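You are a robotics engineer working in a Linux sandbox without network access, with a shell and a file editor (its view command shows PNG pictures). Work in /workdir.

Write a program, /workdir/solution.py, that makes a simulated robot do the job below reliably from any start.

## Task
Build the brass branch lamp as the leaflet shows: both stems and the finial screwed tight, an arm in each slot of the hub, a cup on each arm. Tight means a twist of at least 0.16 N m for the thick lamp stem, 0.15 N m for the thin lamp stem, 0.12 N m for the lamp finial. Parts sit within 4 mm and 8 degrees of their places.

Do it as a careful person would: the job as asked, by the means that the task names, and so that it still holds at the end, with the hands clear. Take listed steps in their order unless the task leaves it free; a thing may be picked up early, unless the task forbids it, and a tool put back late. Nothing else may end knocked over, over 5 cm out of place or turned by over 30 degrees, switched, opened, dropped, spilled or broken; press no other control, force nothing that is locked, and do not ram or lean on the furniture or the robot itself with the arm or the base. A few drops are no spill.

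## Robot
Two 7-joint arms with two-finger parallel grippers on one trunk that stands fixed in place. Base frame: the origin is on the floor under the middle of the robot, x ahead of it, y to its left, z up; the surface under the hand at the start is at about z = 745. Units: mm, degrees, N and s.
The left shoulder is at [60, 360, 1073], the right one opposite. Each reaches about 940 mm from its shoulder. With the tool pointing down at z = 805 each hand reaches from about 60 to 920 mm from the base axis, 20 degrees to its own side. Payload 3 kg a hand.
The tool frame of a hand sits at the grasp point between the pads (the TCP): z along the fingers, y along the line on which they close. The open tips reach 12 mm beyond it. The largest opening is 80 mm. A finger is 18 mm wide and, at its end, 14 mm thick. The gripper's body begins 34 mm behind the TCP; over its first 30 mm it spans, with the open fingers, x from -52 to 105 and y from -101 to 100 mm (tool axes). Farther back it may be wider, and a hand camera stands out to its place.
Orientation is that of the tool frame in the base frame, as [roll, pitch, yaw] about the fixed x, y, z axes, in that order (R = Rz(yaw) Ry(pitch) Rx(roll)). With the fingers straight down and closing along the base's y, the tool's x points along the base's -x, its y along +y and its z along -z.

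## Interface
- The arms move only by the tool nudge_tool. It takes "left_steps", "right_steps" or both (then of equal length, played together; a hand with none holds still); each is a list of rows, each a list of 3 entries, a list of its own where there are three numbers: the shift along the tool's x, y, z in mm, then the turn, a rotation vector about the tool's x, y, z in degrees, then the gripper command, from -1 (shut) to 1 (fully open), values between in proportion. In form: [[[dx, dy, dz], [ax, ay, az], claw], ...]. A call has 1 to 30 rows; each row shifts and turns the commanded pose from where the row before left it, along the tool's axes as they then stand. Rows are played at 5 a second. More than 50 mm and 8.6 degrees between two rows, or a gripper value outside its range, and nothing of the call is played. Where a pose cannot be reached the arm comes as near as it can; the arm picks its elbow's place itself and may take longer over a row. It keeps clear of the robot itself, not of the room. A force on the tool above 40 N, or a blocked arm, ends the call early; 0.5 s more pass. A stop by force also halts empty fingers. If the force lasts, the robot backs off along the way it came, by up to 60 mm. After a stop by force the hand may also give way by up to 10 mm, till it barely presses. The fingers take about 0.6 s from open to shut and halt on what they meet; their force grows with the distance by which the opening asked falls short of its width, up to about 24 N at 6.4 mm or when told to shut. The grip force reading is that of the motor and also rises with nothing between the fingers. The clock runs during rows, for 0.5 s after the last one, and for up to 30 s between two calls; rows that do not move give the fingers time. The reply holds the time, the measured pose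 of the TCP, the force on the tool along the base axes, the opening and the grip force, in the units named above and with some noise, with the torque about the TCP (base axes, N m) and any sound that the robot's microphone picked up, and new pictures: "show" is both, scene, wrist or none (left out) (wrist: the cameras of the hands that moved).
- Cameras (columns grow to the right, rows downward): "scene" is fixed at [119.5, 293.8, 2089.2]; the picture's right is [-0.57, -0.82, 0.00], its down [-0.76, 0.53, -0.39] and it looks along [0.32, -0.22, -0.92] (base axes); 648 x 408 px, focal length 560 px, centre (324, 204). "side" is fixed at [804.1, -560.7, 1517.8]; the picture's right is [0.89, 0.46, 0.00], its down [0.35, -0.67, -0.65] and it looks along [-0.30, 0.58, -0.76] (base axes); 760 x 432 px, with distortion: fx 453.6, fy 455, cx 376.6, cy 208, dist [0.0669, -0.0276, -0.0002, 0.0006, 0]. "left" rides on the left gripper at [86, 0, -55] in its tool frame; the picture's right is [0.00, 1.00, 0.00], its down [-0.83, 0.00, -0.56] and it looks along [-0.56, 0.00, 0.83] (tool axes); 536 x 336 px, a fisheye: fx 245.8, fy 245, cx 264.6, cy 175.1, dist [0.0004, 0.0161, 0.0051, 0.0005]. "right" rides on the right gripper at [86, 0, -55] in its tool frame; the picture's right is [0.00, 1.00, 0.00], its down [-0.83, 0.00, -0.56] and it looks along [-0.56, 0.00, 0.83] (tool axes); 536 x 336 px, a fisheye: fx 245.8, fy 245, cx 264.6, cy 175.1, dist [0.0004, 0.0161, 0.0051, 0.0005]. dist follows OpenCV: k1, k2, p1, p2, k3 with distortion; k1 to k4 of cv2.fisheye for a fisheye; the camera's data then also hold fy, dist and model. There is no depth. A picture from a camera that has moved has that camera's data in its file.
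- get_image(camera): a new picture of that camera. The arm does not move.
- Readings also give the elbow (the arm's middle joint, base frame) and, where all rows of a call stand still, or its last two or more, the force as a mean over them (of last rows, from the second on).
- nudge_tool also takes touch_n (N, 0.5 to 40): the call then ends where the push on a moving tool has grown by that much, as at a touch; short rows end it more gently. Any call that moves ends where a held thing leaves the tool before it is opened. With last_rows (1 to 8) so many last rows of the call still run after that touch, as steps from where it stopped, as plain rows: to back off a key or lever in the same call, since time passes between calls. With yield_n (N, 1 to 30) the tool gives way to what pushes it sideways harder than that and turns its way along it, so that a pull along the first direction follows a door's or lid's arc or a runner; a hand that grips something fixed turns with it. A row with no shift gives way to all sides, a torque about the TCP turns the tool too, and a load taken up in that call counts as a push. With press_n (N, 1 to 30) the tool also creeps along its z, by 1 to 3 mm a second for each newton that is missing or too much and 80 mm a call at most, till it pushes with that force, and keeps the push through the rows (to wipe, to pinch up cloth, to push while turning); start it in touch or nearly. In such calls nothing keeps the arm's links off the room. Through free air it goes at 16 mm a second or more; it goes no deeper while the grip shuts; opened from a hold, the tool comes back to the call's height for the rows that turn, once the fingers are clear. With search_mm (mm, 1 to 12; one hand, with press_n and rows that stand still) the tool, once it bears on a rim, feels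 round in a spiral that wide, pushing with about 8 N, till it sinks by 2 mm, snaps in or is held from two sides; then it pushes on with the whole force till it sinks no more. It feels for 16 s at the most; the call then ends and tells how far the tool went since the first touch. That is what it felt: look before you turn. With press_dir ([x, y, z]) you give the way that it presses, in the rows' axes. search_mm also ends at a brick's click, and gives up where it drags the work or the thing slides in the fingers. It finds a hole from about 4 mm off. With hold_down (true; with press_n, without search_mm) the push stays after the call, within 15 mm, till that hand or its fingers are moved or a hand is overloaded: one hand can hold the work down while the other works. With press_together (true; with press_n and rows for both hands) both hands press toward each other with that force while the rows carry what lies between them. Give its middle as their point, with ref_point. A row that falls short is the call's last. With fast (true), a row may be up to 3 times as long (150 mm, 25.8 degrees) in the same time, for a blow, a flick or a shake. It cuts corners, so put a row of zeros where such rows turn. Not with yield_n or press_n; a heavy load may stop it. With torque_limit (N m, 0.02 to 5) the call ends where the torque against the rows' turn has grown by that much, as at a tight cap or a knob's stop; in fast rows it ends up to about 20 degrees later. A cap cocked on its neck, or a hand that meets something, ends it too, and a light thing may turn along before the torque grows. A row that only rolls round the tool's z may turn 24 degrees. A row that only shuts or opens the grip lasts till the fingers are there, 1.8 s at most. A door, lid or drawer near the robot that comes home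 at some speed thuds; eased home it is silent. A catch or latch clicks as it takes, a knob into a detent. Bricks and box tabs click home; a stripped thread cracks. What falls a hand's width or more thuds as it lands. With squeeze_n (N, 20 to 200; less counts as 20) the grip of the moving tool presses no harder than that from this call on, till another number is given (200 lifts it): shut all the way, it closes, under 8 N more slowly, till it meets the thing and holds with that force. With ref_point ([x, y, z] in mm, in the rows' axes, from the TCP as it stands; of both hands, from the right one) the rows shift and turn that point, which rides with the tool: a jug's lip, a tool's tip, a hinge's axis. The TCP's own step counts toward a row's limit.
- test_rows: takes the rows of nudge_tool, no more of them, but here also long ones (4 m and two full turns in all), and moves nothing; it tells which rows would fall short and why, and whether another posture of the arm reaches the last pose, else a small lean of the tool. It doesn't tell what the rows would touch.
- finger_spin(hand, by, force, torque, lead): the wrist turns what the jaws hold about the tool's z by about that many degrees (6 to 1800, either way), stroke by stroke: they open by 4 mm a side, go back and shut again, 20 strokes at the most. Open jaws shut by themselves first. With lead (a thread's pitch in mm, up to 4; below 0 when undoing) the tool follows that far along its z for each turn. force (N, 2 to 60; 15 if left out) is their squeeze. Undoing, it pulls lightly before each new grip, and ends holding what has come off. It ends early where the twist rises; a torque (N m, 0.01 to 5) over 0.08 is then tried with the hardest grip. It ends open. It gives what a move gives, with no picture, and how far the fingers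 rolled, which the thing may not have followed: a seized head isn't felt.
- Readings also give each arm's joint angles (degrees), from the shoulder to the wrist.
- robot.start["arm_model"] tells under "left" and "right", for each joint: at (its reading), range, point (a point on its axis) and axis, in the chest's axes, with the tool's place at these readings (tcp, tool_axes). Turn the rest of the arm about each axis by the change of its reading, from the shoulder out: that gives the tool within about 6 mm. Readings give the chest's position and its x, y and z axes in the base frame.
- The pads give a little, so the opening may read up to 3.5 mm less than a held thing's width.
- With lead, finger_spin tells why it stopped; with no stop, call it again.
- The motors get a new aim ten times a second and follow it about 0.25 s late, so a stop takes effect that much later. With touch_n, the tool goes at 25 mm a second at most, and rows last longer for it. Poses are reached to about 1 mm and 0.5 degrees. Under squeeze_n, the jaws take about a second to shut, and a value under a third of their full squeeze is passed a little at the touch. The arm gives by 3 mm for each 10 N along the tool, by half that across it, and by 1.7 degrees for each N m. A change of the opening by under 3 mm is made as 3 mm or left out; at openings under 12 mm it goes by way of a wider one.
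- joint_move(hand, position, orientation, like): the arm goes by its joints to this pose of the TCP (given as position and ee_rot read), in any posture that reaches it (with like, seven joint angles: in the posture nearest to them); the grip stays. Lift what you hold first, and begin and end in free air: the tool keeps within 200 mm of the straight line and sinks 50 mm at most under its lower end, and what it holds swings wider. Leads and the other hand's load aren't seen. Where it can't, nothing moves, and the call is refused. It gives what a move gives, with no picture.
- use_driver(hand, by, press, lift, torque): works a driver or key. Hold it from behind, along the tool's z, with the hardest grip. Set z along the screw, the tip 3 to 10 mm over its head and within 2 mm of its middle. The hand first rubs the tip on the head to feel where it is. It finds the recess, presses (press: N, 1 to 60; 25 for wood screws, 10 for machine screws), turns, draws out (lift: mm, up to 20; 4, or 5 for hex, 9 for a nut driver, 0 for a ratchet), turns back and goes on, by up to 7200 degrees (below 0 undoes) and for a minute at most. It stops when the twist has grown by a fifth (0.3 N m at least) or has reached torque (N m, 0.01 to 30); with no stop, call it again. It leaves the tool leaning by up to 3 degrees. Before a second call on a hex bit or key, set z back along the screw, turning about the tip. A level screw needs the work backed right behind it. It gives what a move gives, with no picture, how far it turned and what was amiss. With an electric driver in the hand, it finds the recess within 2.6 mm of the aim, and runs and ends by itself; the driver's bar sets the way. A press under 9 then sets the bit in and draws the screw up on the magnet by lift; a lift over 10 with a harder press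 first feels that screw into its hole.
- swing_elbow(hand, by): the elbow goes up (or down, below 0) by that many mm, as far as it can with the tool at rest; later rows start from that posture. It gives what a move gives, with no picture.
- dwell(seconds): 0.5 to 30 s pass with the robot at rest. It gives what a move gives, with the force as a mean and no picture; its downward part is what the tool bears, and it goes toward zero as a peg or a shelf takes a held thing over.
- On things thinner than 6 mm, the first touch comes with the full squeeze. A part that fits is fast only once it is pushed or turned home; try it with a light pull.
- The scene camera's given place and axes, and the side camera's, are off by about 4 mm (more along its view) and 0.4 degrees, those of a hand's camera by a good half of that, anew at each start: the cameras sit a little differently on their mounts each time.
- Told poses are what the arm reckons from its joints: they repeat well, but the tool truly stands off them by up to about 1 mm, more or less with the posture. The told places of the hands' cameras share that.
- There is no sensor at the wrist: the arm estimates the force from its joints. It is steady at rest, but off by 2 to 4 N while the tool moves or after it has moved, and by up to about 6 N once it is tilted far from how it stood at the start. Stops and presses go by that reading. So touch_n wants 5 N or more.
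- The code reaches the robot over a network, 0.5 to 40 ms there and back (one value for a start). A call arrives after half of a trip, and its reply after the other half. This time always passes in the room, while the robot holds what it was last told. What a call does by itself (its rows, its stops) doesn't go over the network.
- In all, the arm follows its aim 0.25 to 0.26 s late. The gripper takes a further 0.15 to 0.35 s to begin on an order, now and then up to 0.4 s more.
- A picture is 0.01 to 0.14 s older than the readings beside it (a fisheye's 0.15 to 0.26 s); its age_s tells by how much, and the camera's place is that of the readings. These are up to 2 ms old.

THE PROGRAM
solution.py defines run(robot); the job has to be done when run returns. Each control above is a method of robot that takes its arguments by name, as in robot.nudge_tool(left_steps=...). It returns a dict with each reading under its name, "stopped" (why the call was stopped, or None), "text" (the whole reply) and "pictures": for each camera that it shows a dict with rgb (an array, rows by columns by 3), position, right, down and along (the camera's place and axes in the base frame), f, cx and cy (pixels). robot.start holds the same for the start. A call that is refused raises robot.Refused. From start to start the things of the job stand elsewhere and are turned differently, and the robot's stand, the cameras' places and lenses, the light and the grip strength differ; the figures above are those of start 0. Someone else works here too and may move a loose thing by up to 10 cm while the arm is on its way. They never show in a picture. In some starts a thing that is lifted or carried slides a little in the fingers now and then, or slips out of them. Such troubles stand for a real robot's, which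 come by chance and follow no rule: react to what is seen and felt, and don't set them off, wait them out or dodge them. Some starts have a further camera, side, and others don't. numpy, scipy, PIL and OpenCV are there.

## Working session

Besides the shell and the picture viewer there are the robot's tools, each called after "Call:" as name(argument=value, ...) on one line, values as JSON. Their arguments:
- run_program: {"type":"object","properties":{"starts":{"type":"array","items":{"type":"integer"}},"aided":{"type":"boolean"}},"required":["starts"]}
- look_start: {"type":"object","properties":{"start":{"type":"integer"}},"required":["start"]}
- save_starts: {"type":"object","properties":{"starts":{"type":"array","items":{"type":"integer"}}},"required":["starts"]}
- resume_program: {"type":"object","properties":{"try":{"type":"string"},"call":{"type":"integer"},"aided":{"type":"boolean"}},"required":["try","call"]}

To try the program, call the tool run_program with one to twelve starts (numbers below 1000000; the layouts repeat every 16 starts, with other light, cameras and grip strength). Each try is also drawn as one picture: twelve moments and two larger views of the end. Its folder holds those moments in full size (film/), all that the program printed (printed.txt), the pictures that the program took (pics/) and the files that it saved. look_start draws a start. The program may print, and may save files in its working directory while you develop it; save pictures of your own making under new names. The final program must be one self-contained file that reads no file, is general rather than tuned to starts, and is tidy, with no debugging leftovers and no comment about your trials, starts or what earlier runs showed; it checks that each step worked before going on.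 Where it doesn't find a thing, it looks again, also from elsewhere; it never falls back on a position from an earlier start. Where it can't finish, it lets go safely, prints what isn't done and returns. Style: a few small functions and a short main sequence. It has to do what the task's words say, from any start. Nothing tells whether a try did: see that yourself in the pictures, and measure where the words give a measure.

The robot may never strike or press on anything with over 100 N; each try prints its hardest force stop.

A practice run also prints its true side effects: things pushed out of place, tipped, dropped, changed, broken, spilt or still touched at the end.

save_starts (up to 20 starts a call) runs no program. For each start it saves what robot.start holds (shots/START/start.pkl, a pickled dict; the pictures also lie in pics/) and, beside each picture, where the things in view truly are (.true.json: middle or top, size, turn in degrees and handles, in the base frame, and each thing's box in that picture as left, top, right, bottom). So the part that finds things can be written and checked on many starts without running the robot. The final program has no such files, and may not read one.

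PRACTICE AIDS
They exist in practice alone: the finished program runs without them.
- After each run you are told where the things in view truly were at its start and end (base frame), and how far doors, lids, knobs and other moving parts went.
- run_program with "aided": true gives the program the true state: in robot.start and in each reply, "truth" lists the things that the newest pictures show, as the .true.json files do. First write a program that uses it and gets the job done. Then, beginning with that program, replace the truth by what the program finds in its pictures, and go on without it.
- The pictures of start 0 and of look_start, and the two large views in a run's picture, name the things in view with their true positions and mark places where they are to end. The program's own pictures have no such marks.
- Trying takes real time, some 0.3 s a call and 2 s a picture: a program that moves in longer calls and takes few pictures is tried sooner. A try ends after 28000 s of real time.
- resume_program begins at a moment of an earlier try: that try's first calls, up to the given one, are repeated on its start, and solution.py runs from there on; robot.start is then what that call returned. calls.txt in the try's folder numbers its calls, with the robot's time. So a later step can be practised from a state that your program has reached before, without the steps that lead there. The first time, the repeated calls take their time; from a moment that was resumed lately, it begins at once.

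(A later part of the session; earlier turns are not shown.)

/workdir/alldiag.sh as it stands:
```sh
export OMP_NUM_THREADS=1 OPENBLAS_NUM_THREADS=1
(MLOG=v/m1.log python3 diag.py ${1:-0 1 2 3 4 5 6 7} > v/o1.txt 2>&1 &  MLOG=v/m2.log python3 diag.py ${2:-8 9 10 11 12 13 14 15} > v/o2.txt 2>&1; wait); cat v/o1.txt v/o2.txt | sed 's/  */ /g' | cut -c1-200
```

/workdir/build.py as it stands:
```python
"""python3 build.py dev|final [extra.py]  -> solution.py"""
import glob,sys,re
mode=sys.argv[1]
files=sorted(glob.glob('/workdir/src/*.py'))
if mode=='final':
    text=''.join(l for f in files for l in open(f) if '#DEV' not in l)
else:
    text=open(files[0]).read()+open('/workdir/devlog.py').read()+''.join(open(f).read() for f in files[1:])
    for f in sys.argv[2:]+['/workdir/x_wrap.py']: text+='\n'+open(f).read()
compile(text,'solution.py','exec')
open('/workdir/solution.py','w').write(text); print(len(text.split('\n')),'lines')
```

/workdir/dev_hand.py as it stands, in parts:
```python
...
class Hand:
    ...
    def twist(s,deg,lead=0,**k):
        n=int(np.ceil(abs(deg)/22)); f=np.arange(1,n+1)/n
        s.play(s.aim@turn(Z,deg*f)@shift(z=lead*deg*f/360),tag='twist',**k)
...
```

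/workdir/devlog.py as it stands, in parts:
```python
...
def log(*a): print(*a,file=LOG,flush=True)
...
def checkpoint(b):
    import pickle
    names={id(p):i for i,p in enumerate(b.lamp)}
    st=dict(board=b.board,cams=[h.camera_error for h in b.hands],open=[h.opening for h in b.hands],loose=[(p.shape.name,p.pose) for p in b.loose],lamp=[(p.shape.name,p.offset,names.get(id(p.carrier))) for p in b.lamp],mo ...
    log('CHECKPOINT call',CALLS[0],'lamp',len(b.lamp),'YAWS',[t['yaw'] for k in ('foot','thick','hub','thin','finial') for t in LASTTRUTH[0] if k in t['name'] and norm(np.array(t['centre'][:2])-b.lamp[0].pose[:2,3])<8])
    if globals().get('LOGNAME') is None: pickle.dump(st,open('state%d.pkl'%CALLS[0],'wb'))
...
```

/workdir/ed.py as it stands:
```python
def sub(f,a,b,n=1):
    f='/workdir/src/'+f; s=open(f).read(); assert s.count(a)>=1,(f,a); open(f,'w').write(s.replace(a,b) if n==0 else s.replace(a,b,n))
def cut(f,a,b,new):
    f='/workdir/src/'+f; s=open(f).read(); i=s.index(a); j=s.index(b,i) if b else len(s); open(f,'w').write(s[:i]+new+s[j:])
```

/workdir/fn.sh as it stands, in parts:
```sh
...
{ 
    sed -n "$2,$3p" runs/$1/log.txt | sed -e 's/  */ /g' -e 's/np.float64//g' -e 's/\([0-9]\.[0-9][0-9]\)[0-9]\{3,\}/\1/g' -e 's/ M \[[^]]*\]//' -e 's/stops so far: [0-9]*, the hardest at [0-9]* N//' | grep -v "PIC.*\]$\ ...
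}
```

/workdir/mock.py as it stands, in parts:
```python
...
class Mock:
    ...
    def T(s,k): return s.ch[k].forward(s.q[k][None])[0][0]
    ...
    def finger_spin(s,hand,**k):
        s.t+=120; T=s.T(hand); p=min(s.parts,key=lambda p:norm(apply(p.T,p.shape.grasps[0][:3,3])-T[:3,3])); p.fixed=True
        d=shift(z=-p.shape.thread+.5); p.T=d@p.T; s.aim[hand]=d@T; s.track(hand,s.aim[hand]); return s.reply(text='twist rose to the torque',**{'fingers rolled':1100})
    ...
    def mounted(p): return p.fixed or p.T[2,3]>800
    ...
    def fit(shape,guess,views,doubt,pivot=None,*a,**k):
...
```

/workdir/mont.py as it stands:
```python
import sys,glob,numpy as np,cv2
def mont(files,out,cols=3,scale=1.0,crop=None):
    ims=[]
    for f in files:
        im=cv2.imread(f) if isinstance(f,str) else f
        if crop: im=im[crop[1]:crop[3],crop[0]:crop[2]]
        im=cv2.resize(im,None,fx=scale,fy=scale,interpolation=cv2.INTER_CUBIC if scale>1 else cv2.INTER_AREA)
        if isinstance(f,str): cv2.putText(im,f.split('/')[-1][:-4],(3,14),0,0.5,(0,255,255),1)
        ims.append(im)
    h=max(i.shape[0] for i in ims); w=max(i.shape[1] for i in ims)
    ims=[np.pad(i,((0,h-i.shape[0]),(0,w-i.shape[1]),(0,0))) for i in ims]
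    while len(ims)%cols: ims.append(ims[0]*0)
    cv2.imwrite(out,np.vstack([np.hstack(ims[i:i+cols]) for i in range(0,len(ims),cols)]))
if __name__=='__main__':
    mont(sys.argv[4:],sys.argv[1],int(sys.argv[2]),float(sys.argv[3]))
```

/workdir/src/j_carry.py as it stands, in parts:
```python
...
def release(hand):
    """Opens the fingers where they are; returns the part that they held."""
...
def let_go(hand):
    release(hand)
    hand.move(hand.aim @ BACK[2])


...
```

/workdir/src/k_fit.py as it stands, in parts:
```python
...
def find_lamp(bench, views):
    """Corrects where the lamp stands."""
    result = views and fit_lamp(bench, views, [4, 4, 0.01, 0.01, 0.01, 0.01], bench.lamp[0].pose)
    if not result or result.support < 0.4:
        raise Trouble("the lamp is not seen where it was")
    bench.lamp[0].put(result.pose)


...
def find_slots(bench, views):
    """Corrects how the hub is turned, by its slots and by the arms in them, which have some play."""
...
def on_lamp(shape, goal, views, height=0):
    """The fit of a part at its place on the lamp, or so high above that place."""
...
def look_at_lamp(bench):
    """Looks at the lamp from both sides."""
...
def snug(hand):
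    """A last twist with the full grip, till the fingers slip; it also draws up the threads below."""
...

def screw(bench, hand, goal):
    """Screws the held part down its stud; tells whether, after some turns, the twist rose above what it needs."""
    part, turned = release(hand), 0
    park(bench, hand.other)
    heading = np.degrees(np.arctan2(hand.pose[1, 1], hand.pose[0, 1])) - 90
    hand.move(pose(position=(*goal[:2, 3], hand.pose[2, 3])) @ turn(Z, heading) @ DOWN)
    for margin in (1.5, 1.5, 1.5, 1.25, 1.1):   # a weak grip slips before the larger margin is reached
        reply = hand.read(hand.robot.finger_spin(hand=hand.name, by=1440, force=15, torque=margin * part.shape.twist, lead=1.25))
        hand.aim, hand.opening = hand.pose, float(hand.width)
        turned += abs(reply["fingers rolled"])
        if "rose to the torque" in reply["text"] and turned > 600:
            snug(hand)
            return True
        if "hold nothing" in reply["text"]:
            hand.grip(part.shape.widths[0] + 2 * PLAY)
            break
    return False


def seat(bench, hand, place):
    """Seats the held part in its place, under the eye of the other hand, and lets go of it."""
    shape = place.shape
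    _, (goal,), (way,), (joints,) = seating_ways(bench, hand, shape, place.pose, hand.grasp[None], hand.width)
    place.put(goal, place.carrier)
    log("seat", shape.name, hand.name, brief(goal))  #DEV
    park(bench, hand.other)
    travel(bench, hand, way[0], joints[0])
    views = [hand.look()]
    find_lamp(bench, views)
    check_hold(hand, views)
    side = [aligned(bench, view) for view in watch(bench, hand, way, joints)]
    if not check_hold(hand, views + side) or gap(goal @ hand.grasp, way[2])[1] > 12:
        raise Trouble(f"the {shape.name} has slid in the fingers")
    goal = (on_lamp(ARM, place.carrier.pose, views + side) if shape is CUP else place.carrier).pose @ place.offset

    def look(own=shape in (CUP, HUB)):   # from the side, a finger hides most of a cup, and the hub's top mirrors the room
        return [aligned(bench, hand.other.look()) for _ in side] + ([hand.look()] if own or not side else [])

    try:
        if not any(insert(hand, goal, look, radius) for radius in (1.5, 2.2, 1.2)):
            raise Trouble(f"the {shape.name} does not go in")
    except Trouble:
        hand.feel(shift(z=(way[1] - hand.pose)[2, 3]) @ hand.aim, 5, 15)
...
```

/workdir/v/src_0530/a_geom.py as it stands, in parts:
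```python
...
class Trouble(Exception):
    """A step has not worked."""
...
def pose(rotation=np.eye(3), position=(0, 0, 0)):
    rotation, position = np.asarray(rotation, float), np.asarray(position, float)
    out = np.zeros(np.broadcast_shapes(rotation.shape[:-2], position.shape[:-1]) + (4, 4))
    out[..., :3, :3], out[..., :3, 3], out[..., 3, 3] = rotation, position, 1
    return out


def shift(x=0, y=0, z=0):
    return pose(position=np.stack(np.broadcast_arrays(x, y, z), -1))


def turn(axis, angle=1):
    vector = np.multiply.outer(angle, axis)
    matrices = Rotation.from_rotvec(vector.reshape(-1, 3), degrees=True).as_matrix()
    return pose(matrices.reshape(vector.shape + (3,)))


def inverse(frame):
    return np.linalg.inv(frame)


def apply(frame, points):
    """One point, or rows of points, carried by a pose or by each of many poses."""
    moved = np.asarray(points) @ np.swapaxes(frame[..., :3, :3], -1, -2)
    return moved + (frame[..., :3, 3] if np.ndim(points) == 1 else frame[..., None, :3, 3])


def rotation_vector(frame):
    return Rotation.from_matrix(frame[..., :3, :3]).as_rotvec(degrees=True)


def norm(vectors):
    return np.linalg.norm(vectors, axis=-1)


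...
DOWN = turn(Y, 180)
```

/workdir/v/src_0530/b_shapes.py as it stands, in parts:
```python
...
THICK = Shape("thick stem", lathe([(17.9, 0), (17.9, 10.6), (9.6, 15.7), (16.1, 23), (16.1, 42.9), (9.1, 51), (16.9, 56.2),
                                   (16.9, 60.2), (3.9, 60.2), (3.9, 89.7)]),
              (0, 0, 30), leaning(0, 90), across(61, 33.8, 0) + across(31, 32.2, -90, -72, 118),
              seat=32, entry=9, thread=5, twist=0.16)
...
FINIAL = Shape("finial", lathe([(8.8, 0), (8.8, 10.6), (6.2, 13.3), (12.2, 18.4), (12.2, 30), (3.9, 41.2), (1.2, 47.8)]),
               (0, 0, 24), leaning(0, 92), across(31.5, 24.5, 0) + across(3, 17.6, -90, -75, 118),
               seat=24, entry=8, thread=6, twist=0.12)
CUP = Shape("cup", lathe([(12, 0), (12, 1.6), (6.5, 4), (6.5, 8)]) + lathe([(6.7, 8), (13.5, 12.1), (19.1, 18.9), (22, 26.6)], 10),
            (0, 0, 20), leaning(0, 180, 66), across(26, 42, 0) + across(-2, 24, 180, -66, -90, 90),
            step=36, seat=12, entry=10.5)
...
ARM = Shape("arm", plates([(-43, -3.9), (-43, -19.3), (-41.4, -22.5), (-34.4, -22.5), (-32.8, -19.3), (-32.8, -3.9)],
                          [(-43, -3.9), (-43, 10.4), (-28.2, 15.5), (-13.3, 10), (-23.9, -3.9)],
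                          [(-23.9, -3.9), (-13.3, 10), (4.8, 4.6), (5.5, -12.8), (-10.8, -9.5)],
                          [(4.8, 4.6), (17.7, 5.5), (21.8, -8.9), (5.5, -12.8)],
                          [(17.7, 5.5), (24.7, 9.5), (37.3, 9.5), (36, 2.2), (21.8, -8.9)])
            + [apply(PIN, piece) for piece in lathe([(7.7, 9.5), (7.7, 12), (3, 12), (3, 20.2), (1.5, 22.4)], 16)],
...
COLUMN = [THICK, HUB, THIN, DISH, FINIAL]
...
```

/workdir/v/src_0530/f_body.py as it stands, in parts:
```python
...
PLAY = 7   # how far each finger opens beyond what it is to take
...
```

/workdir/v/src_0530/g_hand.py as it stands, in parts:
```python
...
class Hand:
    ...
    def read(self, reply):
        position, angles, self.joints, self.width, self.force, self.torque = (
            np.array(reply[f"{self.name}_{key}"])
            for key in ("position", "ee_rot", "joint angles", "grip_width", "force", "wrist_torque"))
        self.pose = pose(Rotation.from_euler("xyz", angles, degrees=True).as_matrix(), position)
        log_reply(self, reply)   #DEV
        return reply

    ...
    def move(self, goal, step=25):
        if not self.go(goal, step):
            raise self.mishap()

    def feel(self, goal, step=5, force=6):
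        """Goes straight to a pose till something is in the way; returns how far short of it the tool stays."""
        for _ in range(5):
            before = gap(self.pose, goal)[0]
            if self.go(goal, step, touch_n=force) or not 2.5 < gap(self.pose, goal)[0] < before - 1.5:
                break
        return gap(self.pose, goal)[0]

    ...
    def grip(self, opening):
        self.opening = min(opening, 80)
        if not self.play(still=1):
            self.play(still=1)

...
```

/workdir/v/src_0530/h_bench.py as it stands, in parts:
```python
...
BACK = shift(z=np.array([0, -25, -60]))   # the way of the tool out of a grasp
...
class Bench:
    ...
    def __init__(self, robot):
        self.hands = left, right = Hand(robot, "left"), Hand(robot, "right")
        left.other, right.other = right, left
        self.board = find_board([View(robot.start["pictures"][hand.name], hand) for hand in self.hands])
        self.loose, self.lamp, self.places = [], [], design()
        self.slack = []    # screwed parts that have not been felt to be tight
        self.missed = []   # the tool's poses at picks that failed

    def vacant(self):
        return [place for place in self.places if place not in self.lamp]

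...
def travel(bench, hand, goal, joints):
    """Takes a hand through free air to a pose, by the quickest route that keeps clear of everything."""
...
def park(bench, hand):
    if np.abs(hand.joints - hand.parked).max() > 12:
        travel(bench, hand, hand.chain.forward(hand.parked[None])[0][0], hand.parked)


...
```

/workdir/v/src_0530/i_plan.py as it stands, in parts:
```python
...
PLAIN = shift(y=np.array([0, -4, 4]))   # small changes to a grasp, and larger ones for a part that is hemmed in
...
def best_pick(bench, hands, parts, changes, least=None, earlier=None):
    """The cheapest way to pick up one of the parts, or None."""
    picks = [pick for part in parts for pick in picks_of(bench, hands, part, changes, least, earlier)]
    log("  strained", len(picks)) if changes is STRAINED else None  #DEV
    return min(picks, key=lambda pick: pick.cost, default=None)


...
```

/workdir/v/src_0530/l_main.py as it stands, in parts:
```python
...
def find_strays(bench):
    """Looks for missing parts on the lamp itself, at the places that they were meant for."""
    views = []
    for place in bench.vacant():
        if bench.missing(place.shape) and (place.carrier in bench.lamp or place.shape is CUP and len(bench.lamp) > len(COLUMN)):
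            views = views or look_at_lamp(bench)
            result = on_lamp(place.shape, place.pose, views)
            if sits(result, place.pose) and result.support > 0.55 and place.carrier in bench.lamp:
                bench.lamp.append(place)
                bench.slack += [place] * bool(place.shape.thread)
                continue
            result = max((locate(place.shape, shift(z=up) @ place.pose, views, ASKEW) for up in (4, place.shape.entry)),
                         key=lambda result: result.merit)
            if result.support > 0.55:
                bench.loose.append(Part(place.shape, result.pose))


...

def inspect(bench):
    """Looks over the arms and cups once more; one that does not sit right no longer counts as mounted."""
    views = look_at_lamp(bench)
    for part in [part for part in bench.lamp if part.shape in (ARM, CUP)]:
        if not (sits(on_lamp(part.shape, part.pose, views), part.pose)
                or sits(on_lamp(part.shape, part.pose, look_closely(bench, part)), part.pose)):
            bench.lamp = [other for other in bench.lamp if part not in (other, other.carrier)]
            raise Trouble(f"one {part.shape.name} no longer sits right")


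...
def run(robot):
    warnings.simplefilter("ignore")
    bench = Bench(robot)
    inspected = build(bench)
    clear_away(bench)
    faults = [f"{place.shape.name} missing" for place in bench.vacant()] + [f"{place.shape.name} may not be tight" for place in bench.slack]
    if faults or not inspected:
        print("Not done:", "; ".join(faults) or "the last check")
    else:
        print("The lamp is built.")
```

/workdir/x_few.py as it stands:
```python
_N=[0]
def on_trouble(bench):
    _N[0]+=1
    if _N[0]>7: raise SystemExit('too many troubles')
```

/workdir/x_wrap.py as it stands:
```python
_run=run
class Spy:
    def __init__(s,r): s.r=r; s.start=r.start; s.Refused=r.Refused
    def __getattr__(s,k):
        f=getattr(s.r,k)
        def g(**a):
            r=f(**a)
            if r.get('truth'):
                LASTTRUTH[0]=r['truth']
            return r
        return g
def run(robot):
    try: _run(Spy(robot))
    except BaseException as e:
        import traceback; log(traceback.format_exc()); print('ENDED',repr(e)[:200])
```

```bash
cd /workdir; cp -r src v/src_1010; cat ed.py; cat > /tmp/e1.py <<'EOF'
from ed import *
cut('k_fit.py','def screw(bench, hand, goal):','def seat(bench, hand, place):','''def tighten(hand, shape, twist, least=0):
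    """Turns the part between the fingers; tells whether, after at least so many degrees, the twist rose above that given."""
    turned = 0
    for margin in (1.5, 1.5, 1.5, 1.25, 1.1):   # a weak grip slips before the larger margin is reached
        reply = hand.read(hand.robot.finger_spin(hand=hand.name, by=1440, force=15, torque=margin * twist, lead=1.25))
        hand.aim, hand.opening = hand.pose, float(hand.width)
        turned += abs(reply["fingers rolled"])
        if "rose to the torque" in reply["text"] and turned >= least:
            snug(hand)
            return True
        if "hold nothing" in reply["text"]:
            hand.grip(shape.widths[0] + 2 * PLAY)
            break
    return False


def screw(bench, hand, goal):
    """Screws the held part down its stud; tells whether it has become tight."""
    shape = release(hand).shape
    park(bench, hand.other)
    heading = np.degrees(np.arctan2(hand.pose[1, 1], hand.pose[0, 1])) - 90
    hand.move(pose(position=(*goal[:2, 3], hand.pose[2, 3])) @ turn(Z, heading) @ DOWN)
    return tighten(hand, shape, shape.twist, 600)


''')
sub('k_fit.py','''    goal = (on_lamp(ARM, place.carrier.pose, views + side) if shape is CUP else place.carrier).pose @ place.offset
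''','''    carrier = place.carrier.pose
    if shape is CUP:   # an arm has play in its slot
        carrier = fit(ARM, carrier, views + side, [0.4, 0.4, 0.4, 0.5, 0.7, 1.5], carrier @ shift(*ARM.tip)).pose
        log("  arm at", (carrier - place.carrier.pose)[:3, 3], rotation_vector(inverse(place.carrier.pose) @ carrier))  #DEV
    goal = carrier @ place.offset
''')
sub('l_main.py','''                bench.slack += [place] * bool(place.shape.thread)
''','')
sub('h_bench.py','''        self.slack = []    # screwed parts that have not been felt to be tight
''','')
sub('l_main.py','''def inspect(bench):
    """Looks over the arms and cups once more; one that does not sit right no longer counts as mounted."""
    views = look_at_lamp(bench)
''','''def retighten(bench):
    """Twists the finial once more: the three threads lie in a row, so each of them bears that twist."""
    finial = bench.places[len(COLUMN)]
    choice = best_pick(bench, bench.hands, [finial], PLAIN[:1])
    if not choice:
        raise Trouble("the finial is out of reach")
    hand, grasp = choice.hand, inverse(finial.pose) @ choice.tool
    park(bench, hand.other)
    travel(bench, hand, choice.tool @ BACK[2], choice.joints)
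    find_lamp(bench, [hand.look()])
    hand.opening = FINIAL.widths[0] + 2 * PLAY
    hand.move(finial.pose @ grasp @ BACK[1], 12)
    tight = hand.feel(finial.pose @ grasp, 3) < 3 and tighten(hand, FINIAL, THICK.twist)
    let_go(hand)
    checkpoint(bench)  #DEV
    if not tight:
        raise Trouble("the threads are not felt to be tight")


def inspect(bench):
    """Looks over the arms and cups once more; one that does not sit right no longer counts as mounted."""
    views = look_at_lamp(bench)
    find_slots(bench, views)
''')
sub('l_main.py','''            inspect(bench)
            return True''','''            retighten(bench)
            inspect(bench)
            return True''')
sub('l_main.py','''    faults = [f"{place.shape.name} missing" for place in bench.vacant()] + [f"{place.shape.name} may not be tight" for place in bench.slack]
    if faults or not inspected:
        print("Not done:", "; ".join(faults) or "the last check")
    else:
        print("The lamp is built.")''','''    if inspected:
        print("The lamp is built.")
    else:
        print("Not done:", ", ".join([place.shape.name for place in bench.vacant()] + ["the last check of threads and seats"]))''')
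EOF
python3 /tmp/e1.py 2>&1 || PYTHONPATH=. python3 /tmp/e1.py; grep -n "slack" src/* mock.py diag.py fuzz.py; grep -n "def finger_spin" -A32 mock.py
```

```text
def sub(f,a,b,n=1):
    f='/workdir/src/'+f; s=open(f).read(); assert s.count(a)>=1,(f,a); open(f,'w').write(s.replace(a,b) if n==0 else s.replace(a,b,n))
def cut(f,a,b,new):
    f='/workdir/src/'+f; s=open(f).read(); i=s.index(a); j=s.index(b,i) if b else len(s); open(f,'w').write(s[:i]+new+s[j:])
106:    def finger_spin(s,hand,**k):
107-        s.t+=120; T=s.T(hand); p=min(s.parts,key=lambda p:norm(apply(p.T,p.shape.grasps[0][:3,3])-T[:3,3])); p.fixed=True
108-        d=shift(z=-p.shape.thread+.5); p.T=d@p.T; s.aim[hand]=d@T; s.track(hand,s.aim[hand]); return s.reply(text='twist rose to the torque',**{'fingers rolled':1100})
109-    def dwell(s,seconds): s.t+=seconds+.5; return s.reply()
110-def patch(m):
111-    dev.View=lambda p,h,*a:type('V',(),dict(told=np.eye(4),frame=np.eye(4),hand=h))(); dev.find_board=lambda v:m.board; dev.landmarks=lambda b:[]; dev.calibrate=lambda *a:np.zeros((3,6)); dev.Brass=lambda *a:None
112-    def mounted(p): return p.fixed or p.T[2,3]>800
113-    dev.search=lambda brass,views,shape,count,*a:[p.T for p in m.parts if p.shape is shape and not p.by and not mounted(p)][:count]
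114-    def fit(shape,guess,views,doubt,pivot=None,*a,**k):
115-        if getattr(shape,'dark',0): return Fit(guess,.9,50-gap(guess,[p for p in m.parts if p.shape is HUB][0].T)[1]%72)
116-        sh=shape if isinstance(shape,Shape) else FOOT
117-        p=min((p for p in m.parts if p.shape is sh),key=lambda p:norm(apply(p.T-guess,sh.middle)))
118-        if norm(apply(p.T-guess,sh.middle))>15: return Fit(guess,.1,0)
119-        T=p.T
120-        if sh is FOOT: T=pose(guess[:3,:3],T[:3,3])
121-        elif sh is not ARM:
122-            d=inverse(T)@guess; T=T@turn(Z,np.degrees(np.arctan2(d[1,0],d[0,0])))
123-        return Fit(T,.9,50)
124-    dev.fit=dev.locate=fit
125-if __name__=='__main__':
126-    for n in map(int,sys.argv[1:]):
127-        m=Mock(n); patch(m); dev.CALLS[0]=0; dev.log('=========== start',n); t=time.time()
128-        print('--- start',n,m.board); dev.run(m)
129-        hits={}
130-        for h in m.hits: hits[h[:3]]=h[3] if h[2]=='short' else min(hits.get(h[:3],0),h[3])
131-        print('   sim %.0f s, calls %d, pics %d, real %.0f s'%(m.t,m.n,m.pics,time.time()-t),hits)
```

```bash
cd /workdir; python3 - <<'EOF'
s=open('mock.py').read()
s=s.replace("key=lambda p:norm(apply(p.T,p.shape.grasps[0][:3,3])-T[:3,3])); p.fixed=True\n","key=lambda p:norm(apply(p.T,p.shape.grasps[0][:3,3])-T[:3,3]))\n        if p.fixed: return s.reply(text='twist rose to the torque',**{'fingers rolled':100})\n        p.fixed=True\n")
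open('mock.py','w').write(s)
EOF
sed -n 1,20p mock.py | cut -c1-200; cat diag.py | cut -c1-200; cat dev.py | head; time bash alldiag.sh
```

```text
"""kinematic mock: vision replaced by truth + noise"""
import sys,os
os.environ['LOGNAME_']=os.environ.get('MLOG','/workdir/v/mock.log')
import dev
from dev import *
dev.time=type('T',(),{'sleep':staticmethod(lambda s:None),'time':staticmethod(time.time)})
rng=np.random.default_rng(0)
SH={s.name:s for s in KIT}
class TP:
    def __init__(s,shape,T): s.shape=shape; s.T=T; s.by={}; s.fixed=False
def layout(n):
    res=pickle.load(open('/workdir/v/res.pkl','rb')); n%=16
    tr=truth(n); bd=[(671,79),(671,79),(671,129),(571,79),(571,79),(571,79),(621,29),(671,79),(621,29),(671,-21),(571,29),(671,29),(571,129),(621,129),(571,79),(621,29)][n]
    if n in res: parts=[TP(SH[k],T) for k,T in res[n][1]]
    else:
        parts=[TP(FOOT,shift(bd[0]+20,bd[1],BOARD))]
        ref=[(k,T) for r in res.values() for k,T in r[1]]
        for t in tr:
            ks=[s for s in KIT if s.name.split()[0] in t['name'].replace('lamp ','').split() and s is not FOOT]
            if not ks: continue
"""mock up to the first trouble, then explain"""
import mock,sys,dev,traceback
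from mock import *
def which(bench,hand,tool,q,w,without,play=0):
    out=[]
    things=[(p.shape.name+('*' if p in bench.lamp else ''),as_balls(p.cloud)) for p in bench.loose+bench.lamp if p is not without]+[('blocks',BLOCKS+[*bench.board,BOARD,0]),('leaflet',LEAFLET+[*bench.
    L=hand.chain.links(q[None])
    for n,b in things:
        a,c=hand_room(tool[None],w,b,play)[0],ball_room(L,b)[0]
        if min(a,c)<14: out.append('%s %s%.0f'%(n,'hand' if a<c else 'link',min(a,c)))
    return out
def stop(bench):
    raise SystemExit
dev.on_trouble=stop
_t=dev.travel
def travel(bench,hand,goal,joints):
    try: _t(bench,hand,goal,joints)
    except Trouble:
        print(' caller',traceback.extract_stack()[-2].name,hand.name,hand.part and hand.part.shape.name,'\n from',brief(hand.pose),hand.joints.round(),which(bench,hand,hand.pose,hand.joints,hand.width
dev.travel=travel
_b=dev.next_pick
def next_pick(bench,shape,least):
    try: return _b(bench,shape,least)
    except Trouble:
        parts=[p for p in bench.loose if p.shape is shape]; hands=bench.hands; earlier=None
        print(' lamp',bench.lamp[0].pose[:2,3],len(bench.lamp),'least',[np.isfinite(v).sum() for v in least.values()],'earlier',earlier is not None)
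        for part in parts:
            print(' part',brief(part.pose)); tools,cost,holds,turns=approaches(bench,part,PLAIN)
            for hand in hands:
                q,aw=hand.chain.reach(tools); ok=np.isfinite(aw); w=part.shape.widths[holds]
                r=np.full(len(tools),-99.); r[ok]=bench.room(hand,tools[ok],q[ok],w[ok],bench.obstacles(part))
                for i in np.argsort(-r)[:2]:
                    if ok[i]: print('   ',hand.name,'hold',holds[i],'least %.0f room %.1f'%(least[hand][holds[i]],r[i]),which(bench,hand,tools[i],q[i],w[i],part,PLAY))
                print('   ',hand.name,'reachable',ok.sum(),'of',len(ok))
        raise
dev.next_pick=next_pick
for n in map(int,sys.argv[1:]):
    t=time.time(); m=Mock(n); patch(m); dev.CALLS[0]=0; print('--- start',n,m.board)
    try: dev.run(m)
    except SystemExit: pass
    print('  sim %.0f cpu %.0f'%(m.t,time.time()-t),{h[:3]:h[3] for h in sorted(m.hits,key=lambda h:-np.min(h[3]))})
import glob,json,pickle,sys,os
def source(last='z'):
    return ''.join(open(f).read() for f in sorted(glob.glob('/workdir/src/*.py')) if os.path.basename(f)[0]<=last)
exec(compile(source(os.environ.get('LAST','z')),'<src>','exec'))
LOGNAME=os.environ.get('LOGNAME_','/dev/stdout'); exec(open('/workdir/devlog.py').read())
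from tr import truth
from mont import mont
np.set_printoptions(precision=2,suppress=True,linewidth=170)
class Cam:
    def __init__(s,e=None): s.camera_error=np.eye(4) if e is None else changed(np.array(e))
--- start 0 [671. 79.]
The lamp is built.
 sim 1241 cpu 53 {}
--- start 1 [671. 79.]
The lamp is built.
 sim 1259 cpu 54 {}
--- start 2 [671. 129.]
The lamp is built.
 sim 1282 cpu 52 {}
--- start 3 [571. 79.]
The lamp is built.
 sim 1267 cpu 52 {}
--- start 4 [571. 79.]
The lamp is built.
 sim 1288 cpu 56 {}
--- start 5 [571. 79.]
The lamp is built.
 sim 1220 cpu 54 {}
--- start 6 [621. 29.]
The lamp is built.
 sim 1199 cpu 51 {}
--- start 7 [671. 79.]
The lamp is built.
 sim 1300 cpu 57 {(421, 'l', 'arm'): -1.4, (411, 'r', 'dish'): -1.7}
--- start 8 [621. 29.]
The lamp is built.
 sim 1175 cpu 54 {}
--- start 9 [671. -21.]
The lamp is built.
 sim 1258 cpu 56 {}
--- start 10 [571. 29.]
The lamp is built.
 sim 1185 cpu 49 {(225, 'r', 'dish'): -1.7}
--- start 11 [671. 29.]
The lamp is built.
 sim 1213 cpu 54 {}
--- start 12 [571. 129.]
The lamp is built.
 sim 1224 cpu 54 {}
--- start 13 [621. 129.]
The lamp is built.
 sim 1215 cpu 54 {}
--- start 14 [571. 79.]
The lamp is built.
 sim 1246 cpu 54 {}
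--- start 15 [621. 29.]
The lamp is built.
 sim 1218 cpu 57 {}
real	7m12.531s
user	11m55.054s
sys	1m57.994s
```

```bash
cd /workdir; python3 build.py dev x_few.py; awk '/=====/{print} ' v/m1.log | head -3; grep -n "#41[01] \|#42[01] " v/m1.log | tail -4 | cut -c1-200; grep -n "#22[45] " v/m2.log | cut -c1-200
```

```text
1782 lines
7460:    #421 l t908.6 [573.64  29.03 872.14] [-180.0, 26.0, -180.0] F [0 0 0] M [0, 0, 0] w 4.201627547839425 0 q [ 35  23  -5 125 -50  15  78]   
8503:    #411 r t917.9 [610.27  18.25 872.33] [-180.0, 18.0, -120.0] F [0 0 0] M [0, 0, 0] w 4.2017655492514585 0 q [ 34  30   0 112  20  22 -43]   
8523:    #420 l t930.2 [811.9  222.07 790.5 ] [-179.99, -0.01, -167.4] F [0 0 0] M [0, 0, 0] w 23.5 0 q [10 61  0 65  0 54 23]   
8524:    #421 l t932.5 [811.89 222.07 764.  ] [-179.99, -0.01, -167.4] F [0 0 0] M [0, 0, 0] w 23.5 0 q [10 64  0 63  0 53 23]   
422:    #224 r t660.9 [696.39 -11.15 886.8 ] [-180.0, 22.0, -36.0] F [0 0 0] M [0, 0, 0] w 4.200919032507583 0 q [  24   51    1   66   19   74 -127]   
1457:    #224 l t655.9 [700.86  18.32 886.41] [-180.0, 22.0, 36.0] F [0 0 0] M [0, 0, 0] w 4.201795997388807 0 q [  23   52    1   66   19   75 -128]   
2587:    #225 r t646.2 [647.7  -12.03 872.34] [-180.0, 18.0, -36.0] F [0 0 0] M [0, 0, 0] w 4.201475328266222 0 q [  26   41    1   86   18   62 -127]   
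3648:    #224 l t652.3 [488.17 239.7  793.42] [180.0, -19.75, -6.41] F [0 0 0] M [0, 0, 0] w 10.209056113941088 0 q [ -25   25   29  141 -108   10  -80]   
4724:    #224 l t657.3 [647.66 169.97 872.39] [-180.0, 18.0, 36.0] F [0 0 0] M [0, 0, 0] w 4.200868947635824 0 q [  13   32    2  102   15   59 -139]   
4726:    #225 l t658.6 [647.66 169.97 872.39] [-180.0, 18.0, 36.0] F [0 0 0] M [0, 0, 0] w 18.200868947635826 0 q [  13   32    2  102   15   59 -139]   
5789:    #224 r t647.0 [ 487.16 -420.1  1070.67] [-180.0, -0.0, -154.65] F [0 0 0] M [0, 0, 0] w 24.21215613165804 0 q [ -8 -20   0 140   0  60 -33]   
5791:    #225 l t649.9 [685.4   33.96 938.14] [180.0, 20.0, -30.0] F [0 0 0] M [0, 0, 0] w 4.200556447166866 0 q [  28   53    0   54   -1   93 -182]   
6856:    #224 l t650.5 [ 456.8   -63.07 1140.  ] [180.0, 0.0, 120.0] F [0 0 0] M [0, 0, 0] w 18.20023131149798 0 q [ 47   3   0 104   0  73 -13]   
7979:    #224 r t657.5 [703.22  -3.62 872.11] [-180.0, 18.0, -28.0] F [0 0 0] M [0, 0, 0] w 4.201417829973271 0 q [  25   55    1   62   14   75 -132]   
7981:    #225 r t658.8 [703.22  -3.62 872.11] [-180.0, 18.0, -28.0] F [0 0 0] M [0, 0, 0] w 18.20141782997327 0 q [  25   55    1   62   14   75 -132]   
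```

Call:
run_program(starts=[48,49,50,59], aided=true)

```text
start 48: the program ran to its end; ended at 1362 s after 621 calls; force stops 0; side effects: none; picture: runs/035_start48/film.png
truly, at the start (base frame, mm): slotted lamp hub middle [741.0, -61.0, 764.0], turned -90.0 degrees; lamp arm middle [541.0, 164.0, 758.0], turned 100.0 degrees; lamp arm middle [606.0, 277.0, 776.0], turned -90.0 degrees; lamp arm middle [661.0, 277.0, 776.0], turned -90.0 degrees; lamp arm middle [716.0, 277.0, 776.0], turned -90.0 degrees; lamp arm middle [771.0, 277.0, 776.0], turned -90.0 degrees; wick cup middle [539.0, -208.0, 766.0], turned 165.0 degrees; wick cup middle [651.0, -226.0, 766.0], turned 109.0 degrees; wick cup middle [737.0, -251.0, 766.0], turned -107.0 degrees; wick cup middle [551.0, -275.0, 766.0], turned -159.0 degrees; wick cup middle [737.0, -127.0, 766.0], turned 16.0 degrees; top dish middle [597.0, 439.0, 765.0], turned -173.0 degrees; thick lamp stem middle [624.0, -163.0, 770.0], turned 11.0 degrees; thin lamp stem middle [571.0, -40.0, 765.0], turned -154.0 degrees; lamp finial middle [559.0, -95.0, 765.0], turned 66.0 degrees; green parts board middle [671.0, 79.0, 759.0], turned -90.0 degrees
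truly, at the end (base frame, mm): slotted lamp hub middle [645.0, 77.0, 856.0], turned -173.0 degrees; lamp arm middle [683.0, 35.0, 870.0], turned -48.0 degrees; lamp arm middle [639.0, 134.0, 870.0], turned 97.0 degrees; lamp arm middle [697.0, 101.0, 870.0], turned 25.0 degrees; lamp arm middle [617.0, 28.0, 870.0], turned -119.0 degrees; lamp arm middle [590.0, 89.0, 870.0], turned 169.0 degrees; wick cup middle [635.0, 168.0, 895.0], turned 150.0 degrees; wick cup middle [706.0, 10.0, 895.0], turned -173.0 degrees; wick cup middle [556.0, 96.0, 895.0], turned -137.0 degrees; wick cup middle [728.0, 115.0, 895.0], turned 4.0 degrees; wick cup middle [601.0, -2.0, 895.0], turned 79.0 degrees; top dish middle [645.0, 77.0, 941.0], turned 94.0 degrees; thick lamp stem middle [645.0, 77.0, 830.0], turned 36.0 degrees; thin lamp stem middle [645.0, 77.0, 914.0], turned -62.0 degrees; lamp finial middle [645.0, 77.0, 977.0], turned -134.0 degrees; teacloth middle [695.0, 583.0, 768.0], its own corners [[662.0, 568.0, 745.0], [731.0, 512.0, 746.0], [775.0, 652.0, 746.0], [605.0, 634.0, 746.0]], 29% lying open
The lamp is built.

start 49: the program ran to its end; ended at 1601 s after 784 calls; force stops 0; side effects: none; picture: runs/035_start49/film.png
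truly, at the start (base frame, mm): slotted lamp hub middle [765.0, -100.0, 764.0], turned -170.0 degrees; lamp arm middle [544.0, 289.0, 767.0], turned 163.0 degrees; lamp arm middle [548.0, 217.0, 758.0], turned -156.0 degrees; lamp arm middle [520.0, 75.0, 756.0], turned 17.0 degrees; lamp arm middle [716.0, 277.0, 776.0], turned -90.0 degrees; lamp arm middle [790.0, 281.0, 758.0], turned -119.0 degrees; wick cup middle [516.0, -134.0, 766.0], turned -102.0 degrees; wick cup middle [744.0, -269.0, 766.0], turned 166.0 degrees; wick cup middle [536.0, -44.0, 766.0], turned 116.0 degrees; wick cup middle [529.0, -271.0, 766.0], turned -35.0 degrees; wick cup middle [621.0, -284.0, 766.0], turned -29.0 degrees; top dish middle [562.0, 411.0, 765.0], turned 157.0 degrees; thick lamp stem middle [612.0, -179.0, 770.0], turned 131.0 degrees; thin lamp stem middle [675.0, -120.0, 765.0], turned -57.0 degrees; lamp finial middle [603.0, -79.0, 765.0], turned 67.0 degrees; green parts board middle [671.0, 79.0, 759.0], turned -90.0 degrees
truly, at the end (base frame, mm): slotted lamp hub middle [648.0, 79.0, 856.0], turned -174.0 degrees; lamp arm middle [620.0, 29.0, 870.0], turned -120.0 degrees; lamp arm middle [686.0, 37.0, 870.0], turned -48.0 degrees; lamp arm middle [699.0, 102.0, 870.0], turned 24.0 degrees; lamp arm middle [641.0, 135.0, 870.0], turned 96.0 degrees; lamp arm middle [592.0, 90.0, 870.0], turned 168.0 degrees; wick cup middle [730.0, 116.0, 895.0], turned -175.0 degrees; wick cup middle [603.0, 0.0, 895.0], turned -144.0 degrees; wick cup middle [637.0, 169.0, 895.0], turned 5.0 degrees; wick cup middle [559.0, 97.0, 895.0], turned -30.0 degrees; wick cup middle [709.0, 12.0, 895.0], turned 114.0 degrees; top dish middle [648.0, 79.0, 941.0], turned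 75.0 degrees; thick lamp stem middle [648.0, 79.0, 830.0], turned 62.0 degrees; thin lamp stem middle [648.0, 79.0, 914.0], turned -77.0 degrees; lamp finial middle [648.0, 79.0, 977.0], turned -113.0 degrees; teacloth middle [695.0, 583.0, 768.0], its own corners [[662.0, 568.0, 745.0], [731.0, 512.0, 746.0], [775.0, 652.0, 746.0], [605.0, 635.0, 746.0]], 29% lying open
Setback: the thin stem has slipped out
Setback: the arm does not go in
The lamp is built.

start 50: the program ran to its end; ended at 1346 s after 648 calls; force stops 0; side effects: none; picture: runs/035_start50/film.png
truly, at the start (base frame, mm): slotted lamp hub middle [524.0, -46.0, 764.0], turned -16.0 degrees; lamp arm middle [524.0, 382.0, 755.0], turned -123.0 degrees; lamp arm middle [543.0, 177.0, 758.0], turned -135.0 degrees; lamp arm middle [661.0, 327.0, 776.0], turned -90.0 degrees; lamp arm middle [716.0, 327.0, 776.0], turned -90.0 degrees; lamp arm middle [586.0, 261.0, 758.0], turned -147.0 degrees; wick cup middle [514.0, -148.0, 766.0], turned -5.0 degrees; wick cup middle [739.0, -238.0, 766.0], turned 48.0 degrees; wick cup middle [761.0, -1.0, 766.0], turned 45.0 degrees; wick cup middle [746.0, -144.0, 766.0], turned 47.0 degrees; wick cup middle [666.0, -225.0, 766.0], turned -86.0 degrees; top dish middle [599.0, 495.0, 765.0], turned -148.0 degrees; thick lamp stem middle [533.0, -212.0, 770.0], turned 53.0 degrees; thin lamp stem middle [663.0, -46.0, 765.0], turned 154.0 degrees; lamp finial middle [622.0, -6.0, 765.0], turned -130.0 degrees; lamp foot middle [691.0, 129.0, 773.0], turned -90.0 degrees
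truly, at the end (base frame, mm): slotted lamp hub middle [647.0, 129.0, 856.0], turned 108.0 degrees; lamp arm middle [614.0, 83.0, 870.0], turned -126.0 degrees; lamp arm middle [680.0, 83.0, 870.0], turned -54.0 degrees; lamp arm middle [701.0, 147.0, 870.0], turned 18.0 degrees; lamp arm middle [593.0, 146.0, 870.0], turned 162.0 degrees; lamp arm middle [647.0, 186.0, 870.0], turned 90.0 degrees; wick cup middle [647.0, 219.0, 895.0], turned -38.0 degrees; wick cup middle [701.0, 56.0, 895.0], turned 107.0 degrees; wick cup middle [733.0, 157.0, 895.0], turned -35.0 degrees; wick cup middle [594.0, 55.0, 895.0], turned 108.0 degrees; wick cup middle [560.0, 157.0, 895.0], turned -110.0 degrees; top dish middle [647.0, 129.0, 941.0], turned 110.0 degrees; thick lamp stem middle [647.0, 129.0, 830.0], turned -102.0 degrees; thin lamp stem middle [647.0, 129.0, 914.0], turned -74.0 degrees; lamp finial middle [647.0, 129.0, 977.0], turned 28.0 degrees; teacloth middle [695.0, 633.0, 768.0], its own corners [[662.0, 618.0, 745.0], [731.0, 562.0, 746.0], [775.0, 702.0, 746.0], [605.0, 684.0, 746.0]], 29% lying open
The lamp is built.

start 59: the program ran to its end; ended at 1287 s after 620 calls; force stops 0; side effects: none; picture: runs/035_start59/film.png
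truly, at the start (base frame, mm): slotted lamp hub middle [718.0, -152.0, 764.0], turned -67.0 degrees; lamp arm middle [513.0, 274.0, 756.0], turned 84.0 degrees; lamp arm middle [540.0, 214.0, 767.0], turned -133.0 degrees; lamp arm middle [518.0, 143.0, 756.0], turned -4.0 degrees; lamp arm middle [716.0, 227.0, 776.0], turned -90.0 degrees; lamp arm middle [771.0, 227.0, 776.0], turned -90.0 degrees; wick cup middle [523.0, -169.0, 766.0], turned 80.0 degrees; wick cup middle [654.0, -304.0, 766.0], turned -161.0 degrees; wick cup middle [762.0, -234.0, 766.0], turned -127.0 degrees; wick cup middle [567.0, -323.0, 766.0], turned 65.0 degrees; wick cup middle [752.0, -315.0, 766.0], turned 125.0 degrees; top dish middle [596.0, 366.0, 765.0], turned -111.0 degrees; thick lamp stem middle [571.0, -101.0, 798.0], turned -90.0 degrees; thin lamp stem middle [631.0, -161.0, 800.0], turned -90.0 degrees; lamp finial middle [612.0, -92.0, 765.0], turned 39.0 degrees; lamp foot middle [691.0, 29.0, 773.0], turned -90.0 degrees
truly, at the end (base frame, mm): slotted lamp hub middle [648.0, 31.0, 856.0], turned 121.0 degrees; lamp arm middle [690.0, -7.0, 870.0], turned -41.0 degrees; lamp arm middle [625.0, -22.0, 870.0], turned -113.0 degrees; lamp arm middle [697.0, 59.0, 870.0], turned 31.0 degrees; lamp arm middle [591.0, 36.0, 870.0], turned 175.0 degrees; lamp arm middle [636.0, 86.0, 870.0], turned 103.0 degrees; wick cup middle [628.0, 119.0, 895.0], turned 85.0 degrees; wick cup middle [726.0, 76.0, 895.0], turned 43.0 degrees; wick cup middle [716.0, -30.0, 895.0], turned 11.0 degrees; wick cup middle [612.0, -53.0, 895.0], turned 85.0 degrees; wick cup middle [558.0, 40.0, 895.0], turned 47.0 degrees; top dish middle [648.0, 31.0, 941.0], turned 146.0 degrees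; thick lamp stem middle [648.0, 30.0, 830.0], turned -10.0 degrees; thin lamp stem middle [648.0, 30.0, 914.0], turned -94.0 degrees; lamp finial middle [648.0, 30.0, 977.0], turned -130.0 degrees; teacloth middle [695.0, 533.0, 768.0], its own corners [[662.0, 518.0, 745.0], [731.0, 462.0, 746.0], [775.0, 602.0, 746.0], [605.0, 585.0, 746.0]], 29% lying open
The lamp is built.
```

```bash
cd /workdir; for r in runs/035_start*; do echo $r; grep -n "TWIST\|YAWS\|rose to\|rolled\|TROUBLE\|UNEXP\|slots" $r/log.txt | sed -e 's/#\([0-9]*\).*q \[[^]]*\]/#\1/' -e 's/  */ /g' -e 's/np.float64//g' | cut -c1-200 | awk '/CHECKPOINT/{k=$0; sub(/.*YAWS/,"",k); if(k==last) next; last=k} {print}'; done
```

```text
runs/035_start48
153: #68 fingers rolled: 970.0 | strokes: 6
154: #69 the twist at the wrist rose to the torque asked for fingers rolled: 111.0 | strokes: 3
158: TWIST 0.48
166:CHECKPOINT call 78 lamp 2 YAWS [-99.0, 36.0]
227:CHECKPOINT call 105 lamp 3 YAWS [-99.0, 36.0, -174.0]
304: #144 fingers rolled: 980.0 | strokes: 6
305: #145 the twist at the wrist rose to the torque asked for fingers rolled: 595.0 | strokes: 7
309: TWIST 0.24
311:CHECKPOINT call 149 lamp 4 YAWS [-99.0, 36.0, -174.0, -55.0]
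457: #215 fingers rolled: 950.0 | strokes: 6
458: #216 fingers rolled: 930.0 | strokes: 6
459: #217 the twist at the wrist rose to the torque asked for fingers rolled: 364.0 | strokes: 5
463: TWIST 0.15
465:CHECKPOINT call 221 lamp 6 YAWS [-99.0, 36.0, -174.0, -59.0, -126.0]
478: slots [((0.04), (-29.4)), ((0.65), (-0.2)), ((0.65), (0.0)), ((0.65), (0.0)), ((0.65), (0.1)), ((0.66), (0.1)), ((0.66), (0.2)), ((0.05), (24.1)), ((0.05), (27.3))]
541:CHECKPOINT call 255 lamp 7 YAWS [-99.0, 37.0, -173.0, -58.0, -125.0]
626:CHECKPOINT call 297 lamp 8 YAWS [-99.0, 36.0, -173.0, -58.0, -125.0]
1287: #608 the twist at the wrist rose to the torque asked for fingers rolled: 2.0 | strokes: 2
1291: TWIST -0.14
1293:CHECKPOINT call 612 lamp 16 YAWS [-99.0, 36.0, -173.0, -62.0, -134.0]
1306: slots [((0.09), (-30.7)), ((0.11), (-24.0)), ((0.08), (-16.4)), ((0.39), (-1.5)), ((0.79), (0.3)), ((0.6), (1.9)), ((0.07), (15.4)), ((0.07), (23.6)), ((0.06), (34.1))]
runs/035_start49
154: #67 fingers rolled: 970.0 | strokes: 6
155: #68 the twist at the wrist rose to the torque asked for fingers rolled: 87.0 | strokes: 3
159: TWIST 0.42
167:CHECKPOINT call 77 lamp 2 YAWS [-92.0, 62.0]
225:CHECKPOINT call 101 lamp 3 YAWS [-92.0, 62.0, -174.0]
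248:TROUBLE the thin stem has slipped out
377: #168 fingers rolled: 1150.0 | strokes: 7
378: #169 the twist at the wrist rose to the torque asked for fingers rolled: 404.0 | strokes: 6
382: TWIST 0.15
384:CHECKPOINT call 173 lamp 4 YAWS [-92.0, 62.0, -174.0, -72.0]
530: #241 fingers rolled: 950.0 | strokes: 6
531: #242 fingers rolled: 920.0 | strokes: 6
532: #243 the twist at the wrist rose to the torque asked for fingers rolled: 364.0 | strokes: 6
536: TWIST 0.13
538:CHECKPOINT call 247 lamp 6 YAWS [-92.0, 61.0, -174.0, -77.0, -112.0]
551: slots [((0.03), (-36.3)), ((0.62), (0.4)), ((0.62), (0.7)), ((0.61), (0.9)), ((0.61), (1.0)), ((0.61), (1.1)), ((0.62), (1.3)), ((0.07), (24.3)), ((0.08), (26.2))]
986:TROUBLE the arm does not go in
1066: slots [((0.04), (-32.4)), ((0.04), (-24.8)), ((0.04), (-16.2)), ((0.68), (-0.2)), ((0.71), (-0.0)), ((0.38), (2.3)), ((0.17), (7.5)), ((0.06), (23.0)), ((0.02), (32.1))]
1198:CHECKPOINT call 572 lamp 10 YAWS [-92.0, 62.0, -173.0, -76.0, -111.0]
1305:CHECKPOINT call 627 lamp 11 YAWS [-92.0, 62.0, -173.0, -76.0, -110.0]
1642: #771 the twist at the wrist rose to the torque asked for fingers rolled: 2.0 | strokes: 2
1646: TWIST 0.10
1648:CHECKPOINT call 775 lamp 16 YAWS [-92.0, 62.0, -174.0, -77.0, -113.0]
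1661: slots [((0.08), (-32.4)), ((0.1), (-24.6)), ((0.1), (-17.7)), ((0.55), (-0.8)), ((0.74), (0.1)), ((0.48), (2.1)), ((0.09), (15.5)), ((0.09), (23.1)), ((0.06), (35.2))]
runs/035_start50
147: #66 the twist at the wrist rose to the torque asked for fingers rolled: 1066.0 | strokes: 8
151: TWIST -0.15
159:CHECKPOINT call 75 lamp 2 YAWS [-90.0, -101.0]
221:CHECKPOINT call 103 lamp 3 YAWS [-90.0, -101.0, 108.0]
294: #138 fingers rolled: 1130.0 | strokes: 7
295: #139 the twist at the wrist rose to the torque asked for fingers rolled: 371.0 | strokes: 5
299: TWIST 0.21
301:CHECKPOINT call 143 lamp 4 YAWS [-91.0, -102.0, 108.0, -71.0]
442: #207 fingers rolled: 1140.0 | strokes: 7
443: #208 fingers rolled: 890.0 | strokes: 6
444: #209 the twist at the wrist rose to the torque asked for fingers rolled: 210.0 | strokes: 4
448: TWIST 0.20
450:CHECKPOINT call 213 lamp 6 YAWS [-91.0, -102.0, 108.0, -73.0, 31.0]
464: slots [((0.04), (-27.1)), ((0.51), (-1.5)), ((0.63), (-0.6)), ((0.62), (-0.4)), ((0.63), (-0.3)), ((0.64), (0.0)), ((0.64), (0.3)), ((0.61), (1.1)), ((0.01), (30.1))]
1339: #635 the twist at the wrist rose to the torque asked for fingers rolled: 1.0 | strokes: 2
1343: TWIST 0.14
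1345:CHECKPOINT call 639 lamp 16 YAWS [-91.0, -102.0, 108.0, -74.0, 28.0]
1358: slots [((0.07), (-31.3)), ((0.09), (-25.4)), ((0.09), (-16.2)), ((0.38), (-1.5)), ((0.8), (0.2)), ((0.6), (1.4)), ((0.1), (14.2)), ((0.08), (23.4)), ((0.12), (31.6))]
runs/035_start59
122: #49 the twist at the wrist rose to the torque asked for fingers rolled: 1066.0 | strokes: 8
126: TWIST 0.20
134:CHECKPOINT call 58 lamp 2 YAWS [-91.0, -10.0]
195:CHECKPOINT call 84 lamp 3 YAWS [-91.0, -10.0, 121.0]
245: #105 fingers rolled: 1150.0 | strokes: 7
246: #106 the twist at the wrist rose to the torque asked for fingers rolled: 393.0 | strokes: 6
250: TWIST 0.07
252:CHECKPOINT call 110 lamp 4 YAWS [-91.0, -10.0, 121.0, -91.0]
391: #173 fingers rolled: 930.0 | strokes: 6
392: #174 fingers rolled: 920.0 | strokes: 6
393: #175 the twist at the wrist rose to the torque asked for fingers rolled: 389.0 | strokes: 5
397: TWIST 0.17
399:CHECKPOINT call 179 lamp 6 YAWS [-91.0, -10.0, 120.0, -93.0, -130.0]
412: slots [((0.01), (-30.7)), ((0.14), (-5.2)), ((0.51), (-0.1)), ((0.52), (0.0)), ((0.53), (0.2)), ((0.52), (0.5)), ((0.54), (0.8)), ((0.28), (3.7)), ((0.01), (36.5))]
603:CHECKPOINT call 284 lamp 8 YAWS [-91.0, -10.0, 121.0, -92.0, -127.0]
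944:CHECKPOINT call 456 lamp 11 YAWS [-91.0, -10.0, 121.0, -92.0, -126.0]
1287: #607 the twist at the wrist rose to the torque asked for fingers rolled: 2.0 | strokes: 2
1291: TWIST 0.10
1293:CHECKPOINT call 611 lamp 16 YAWS [-91.0, -10.0, 121.0, -94.0, -130.0]
1306: slots [((0.12), (-31.0)), ((0.08), (-23.7)), ((0.07), (-14.7)), ((0.73), (-0.5)), ((0.74), (-0.2)), ((0.63), (0.7)), ((0.07), (15.6)), ((0.04), (24.8)), ((0.08), (34.3))]
```

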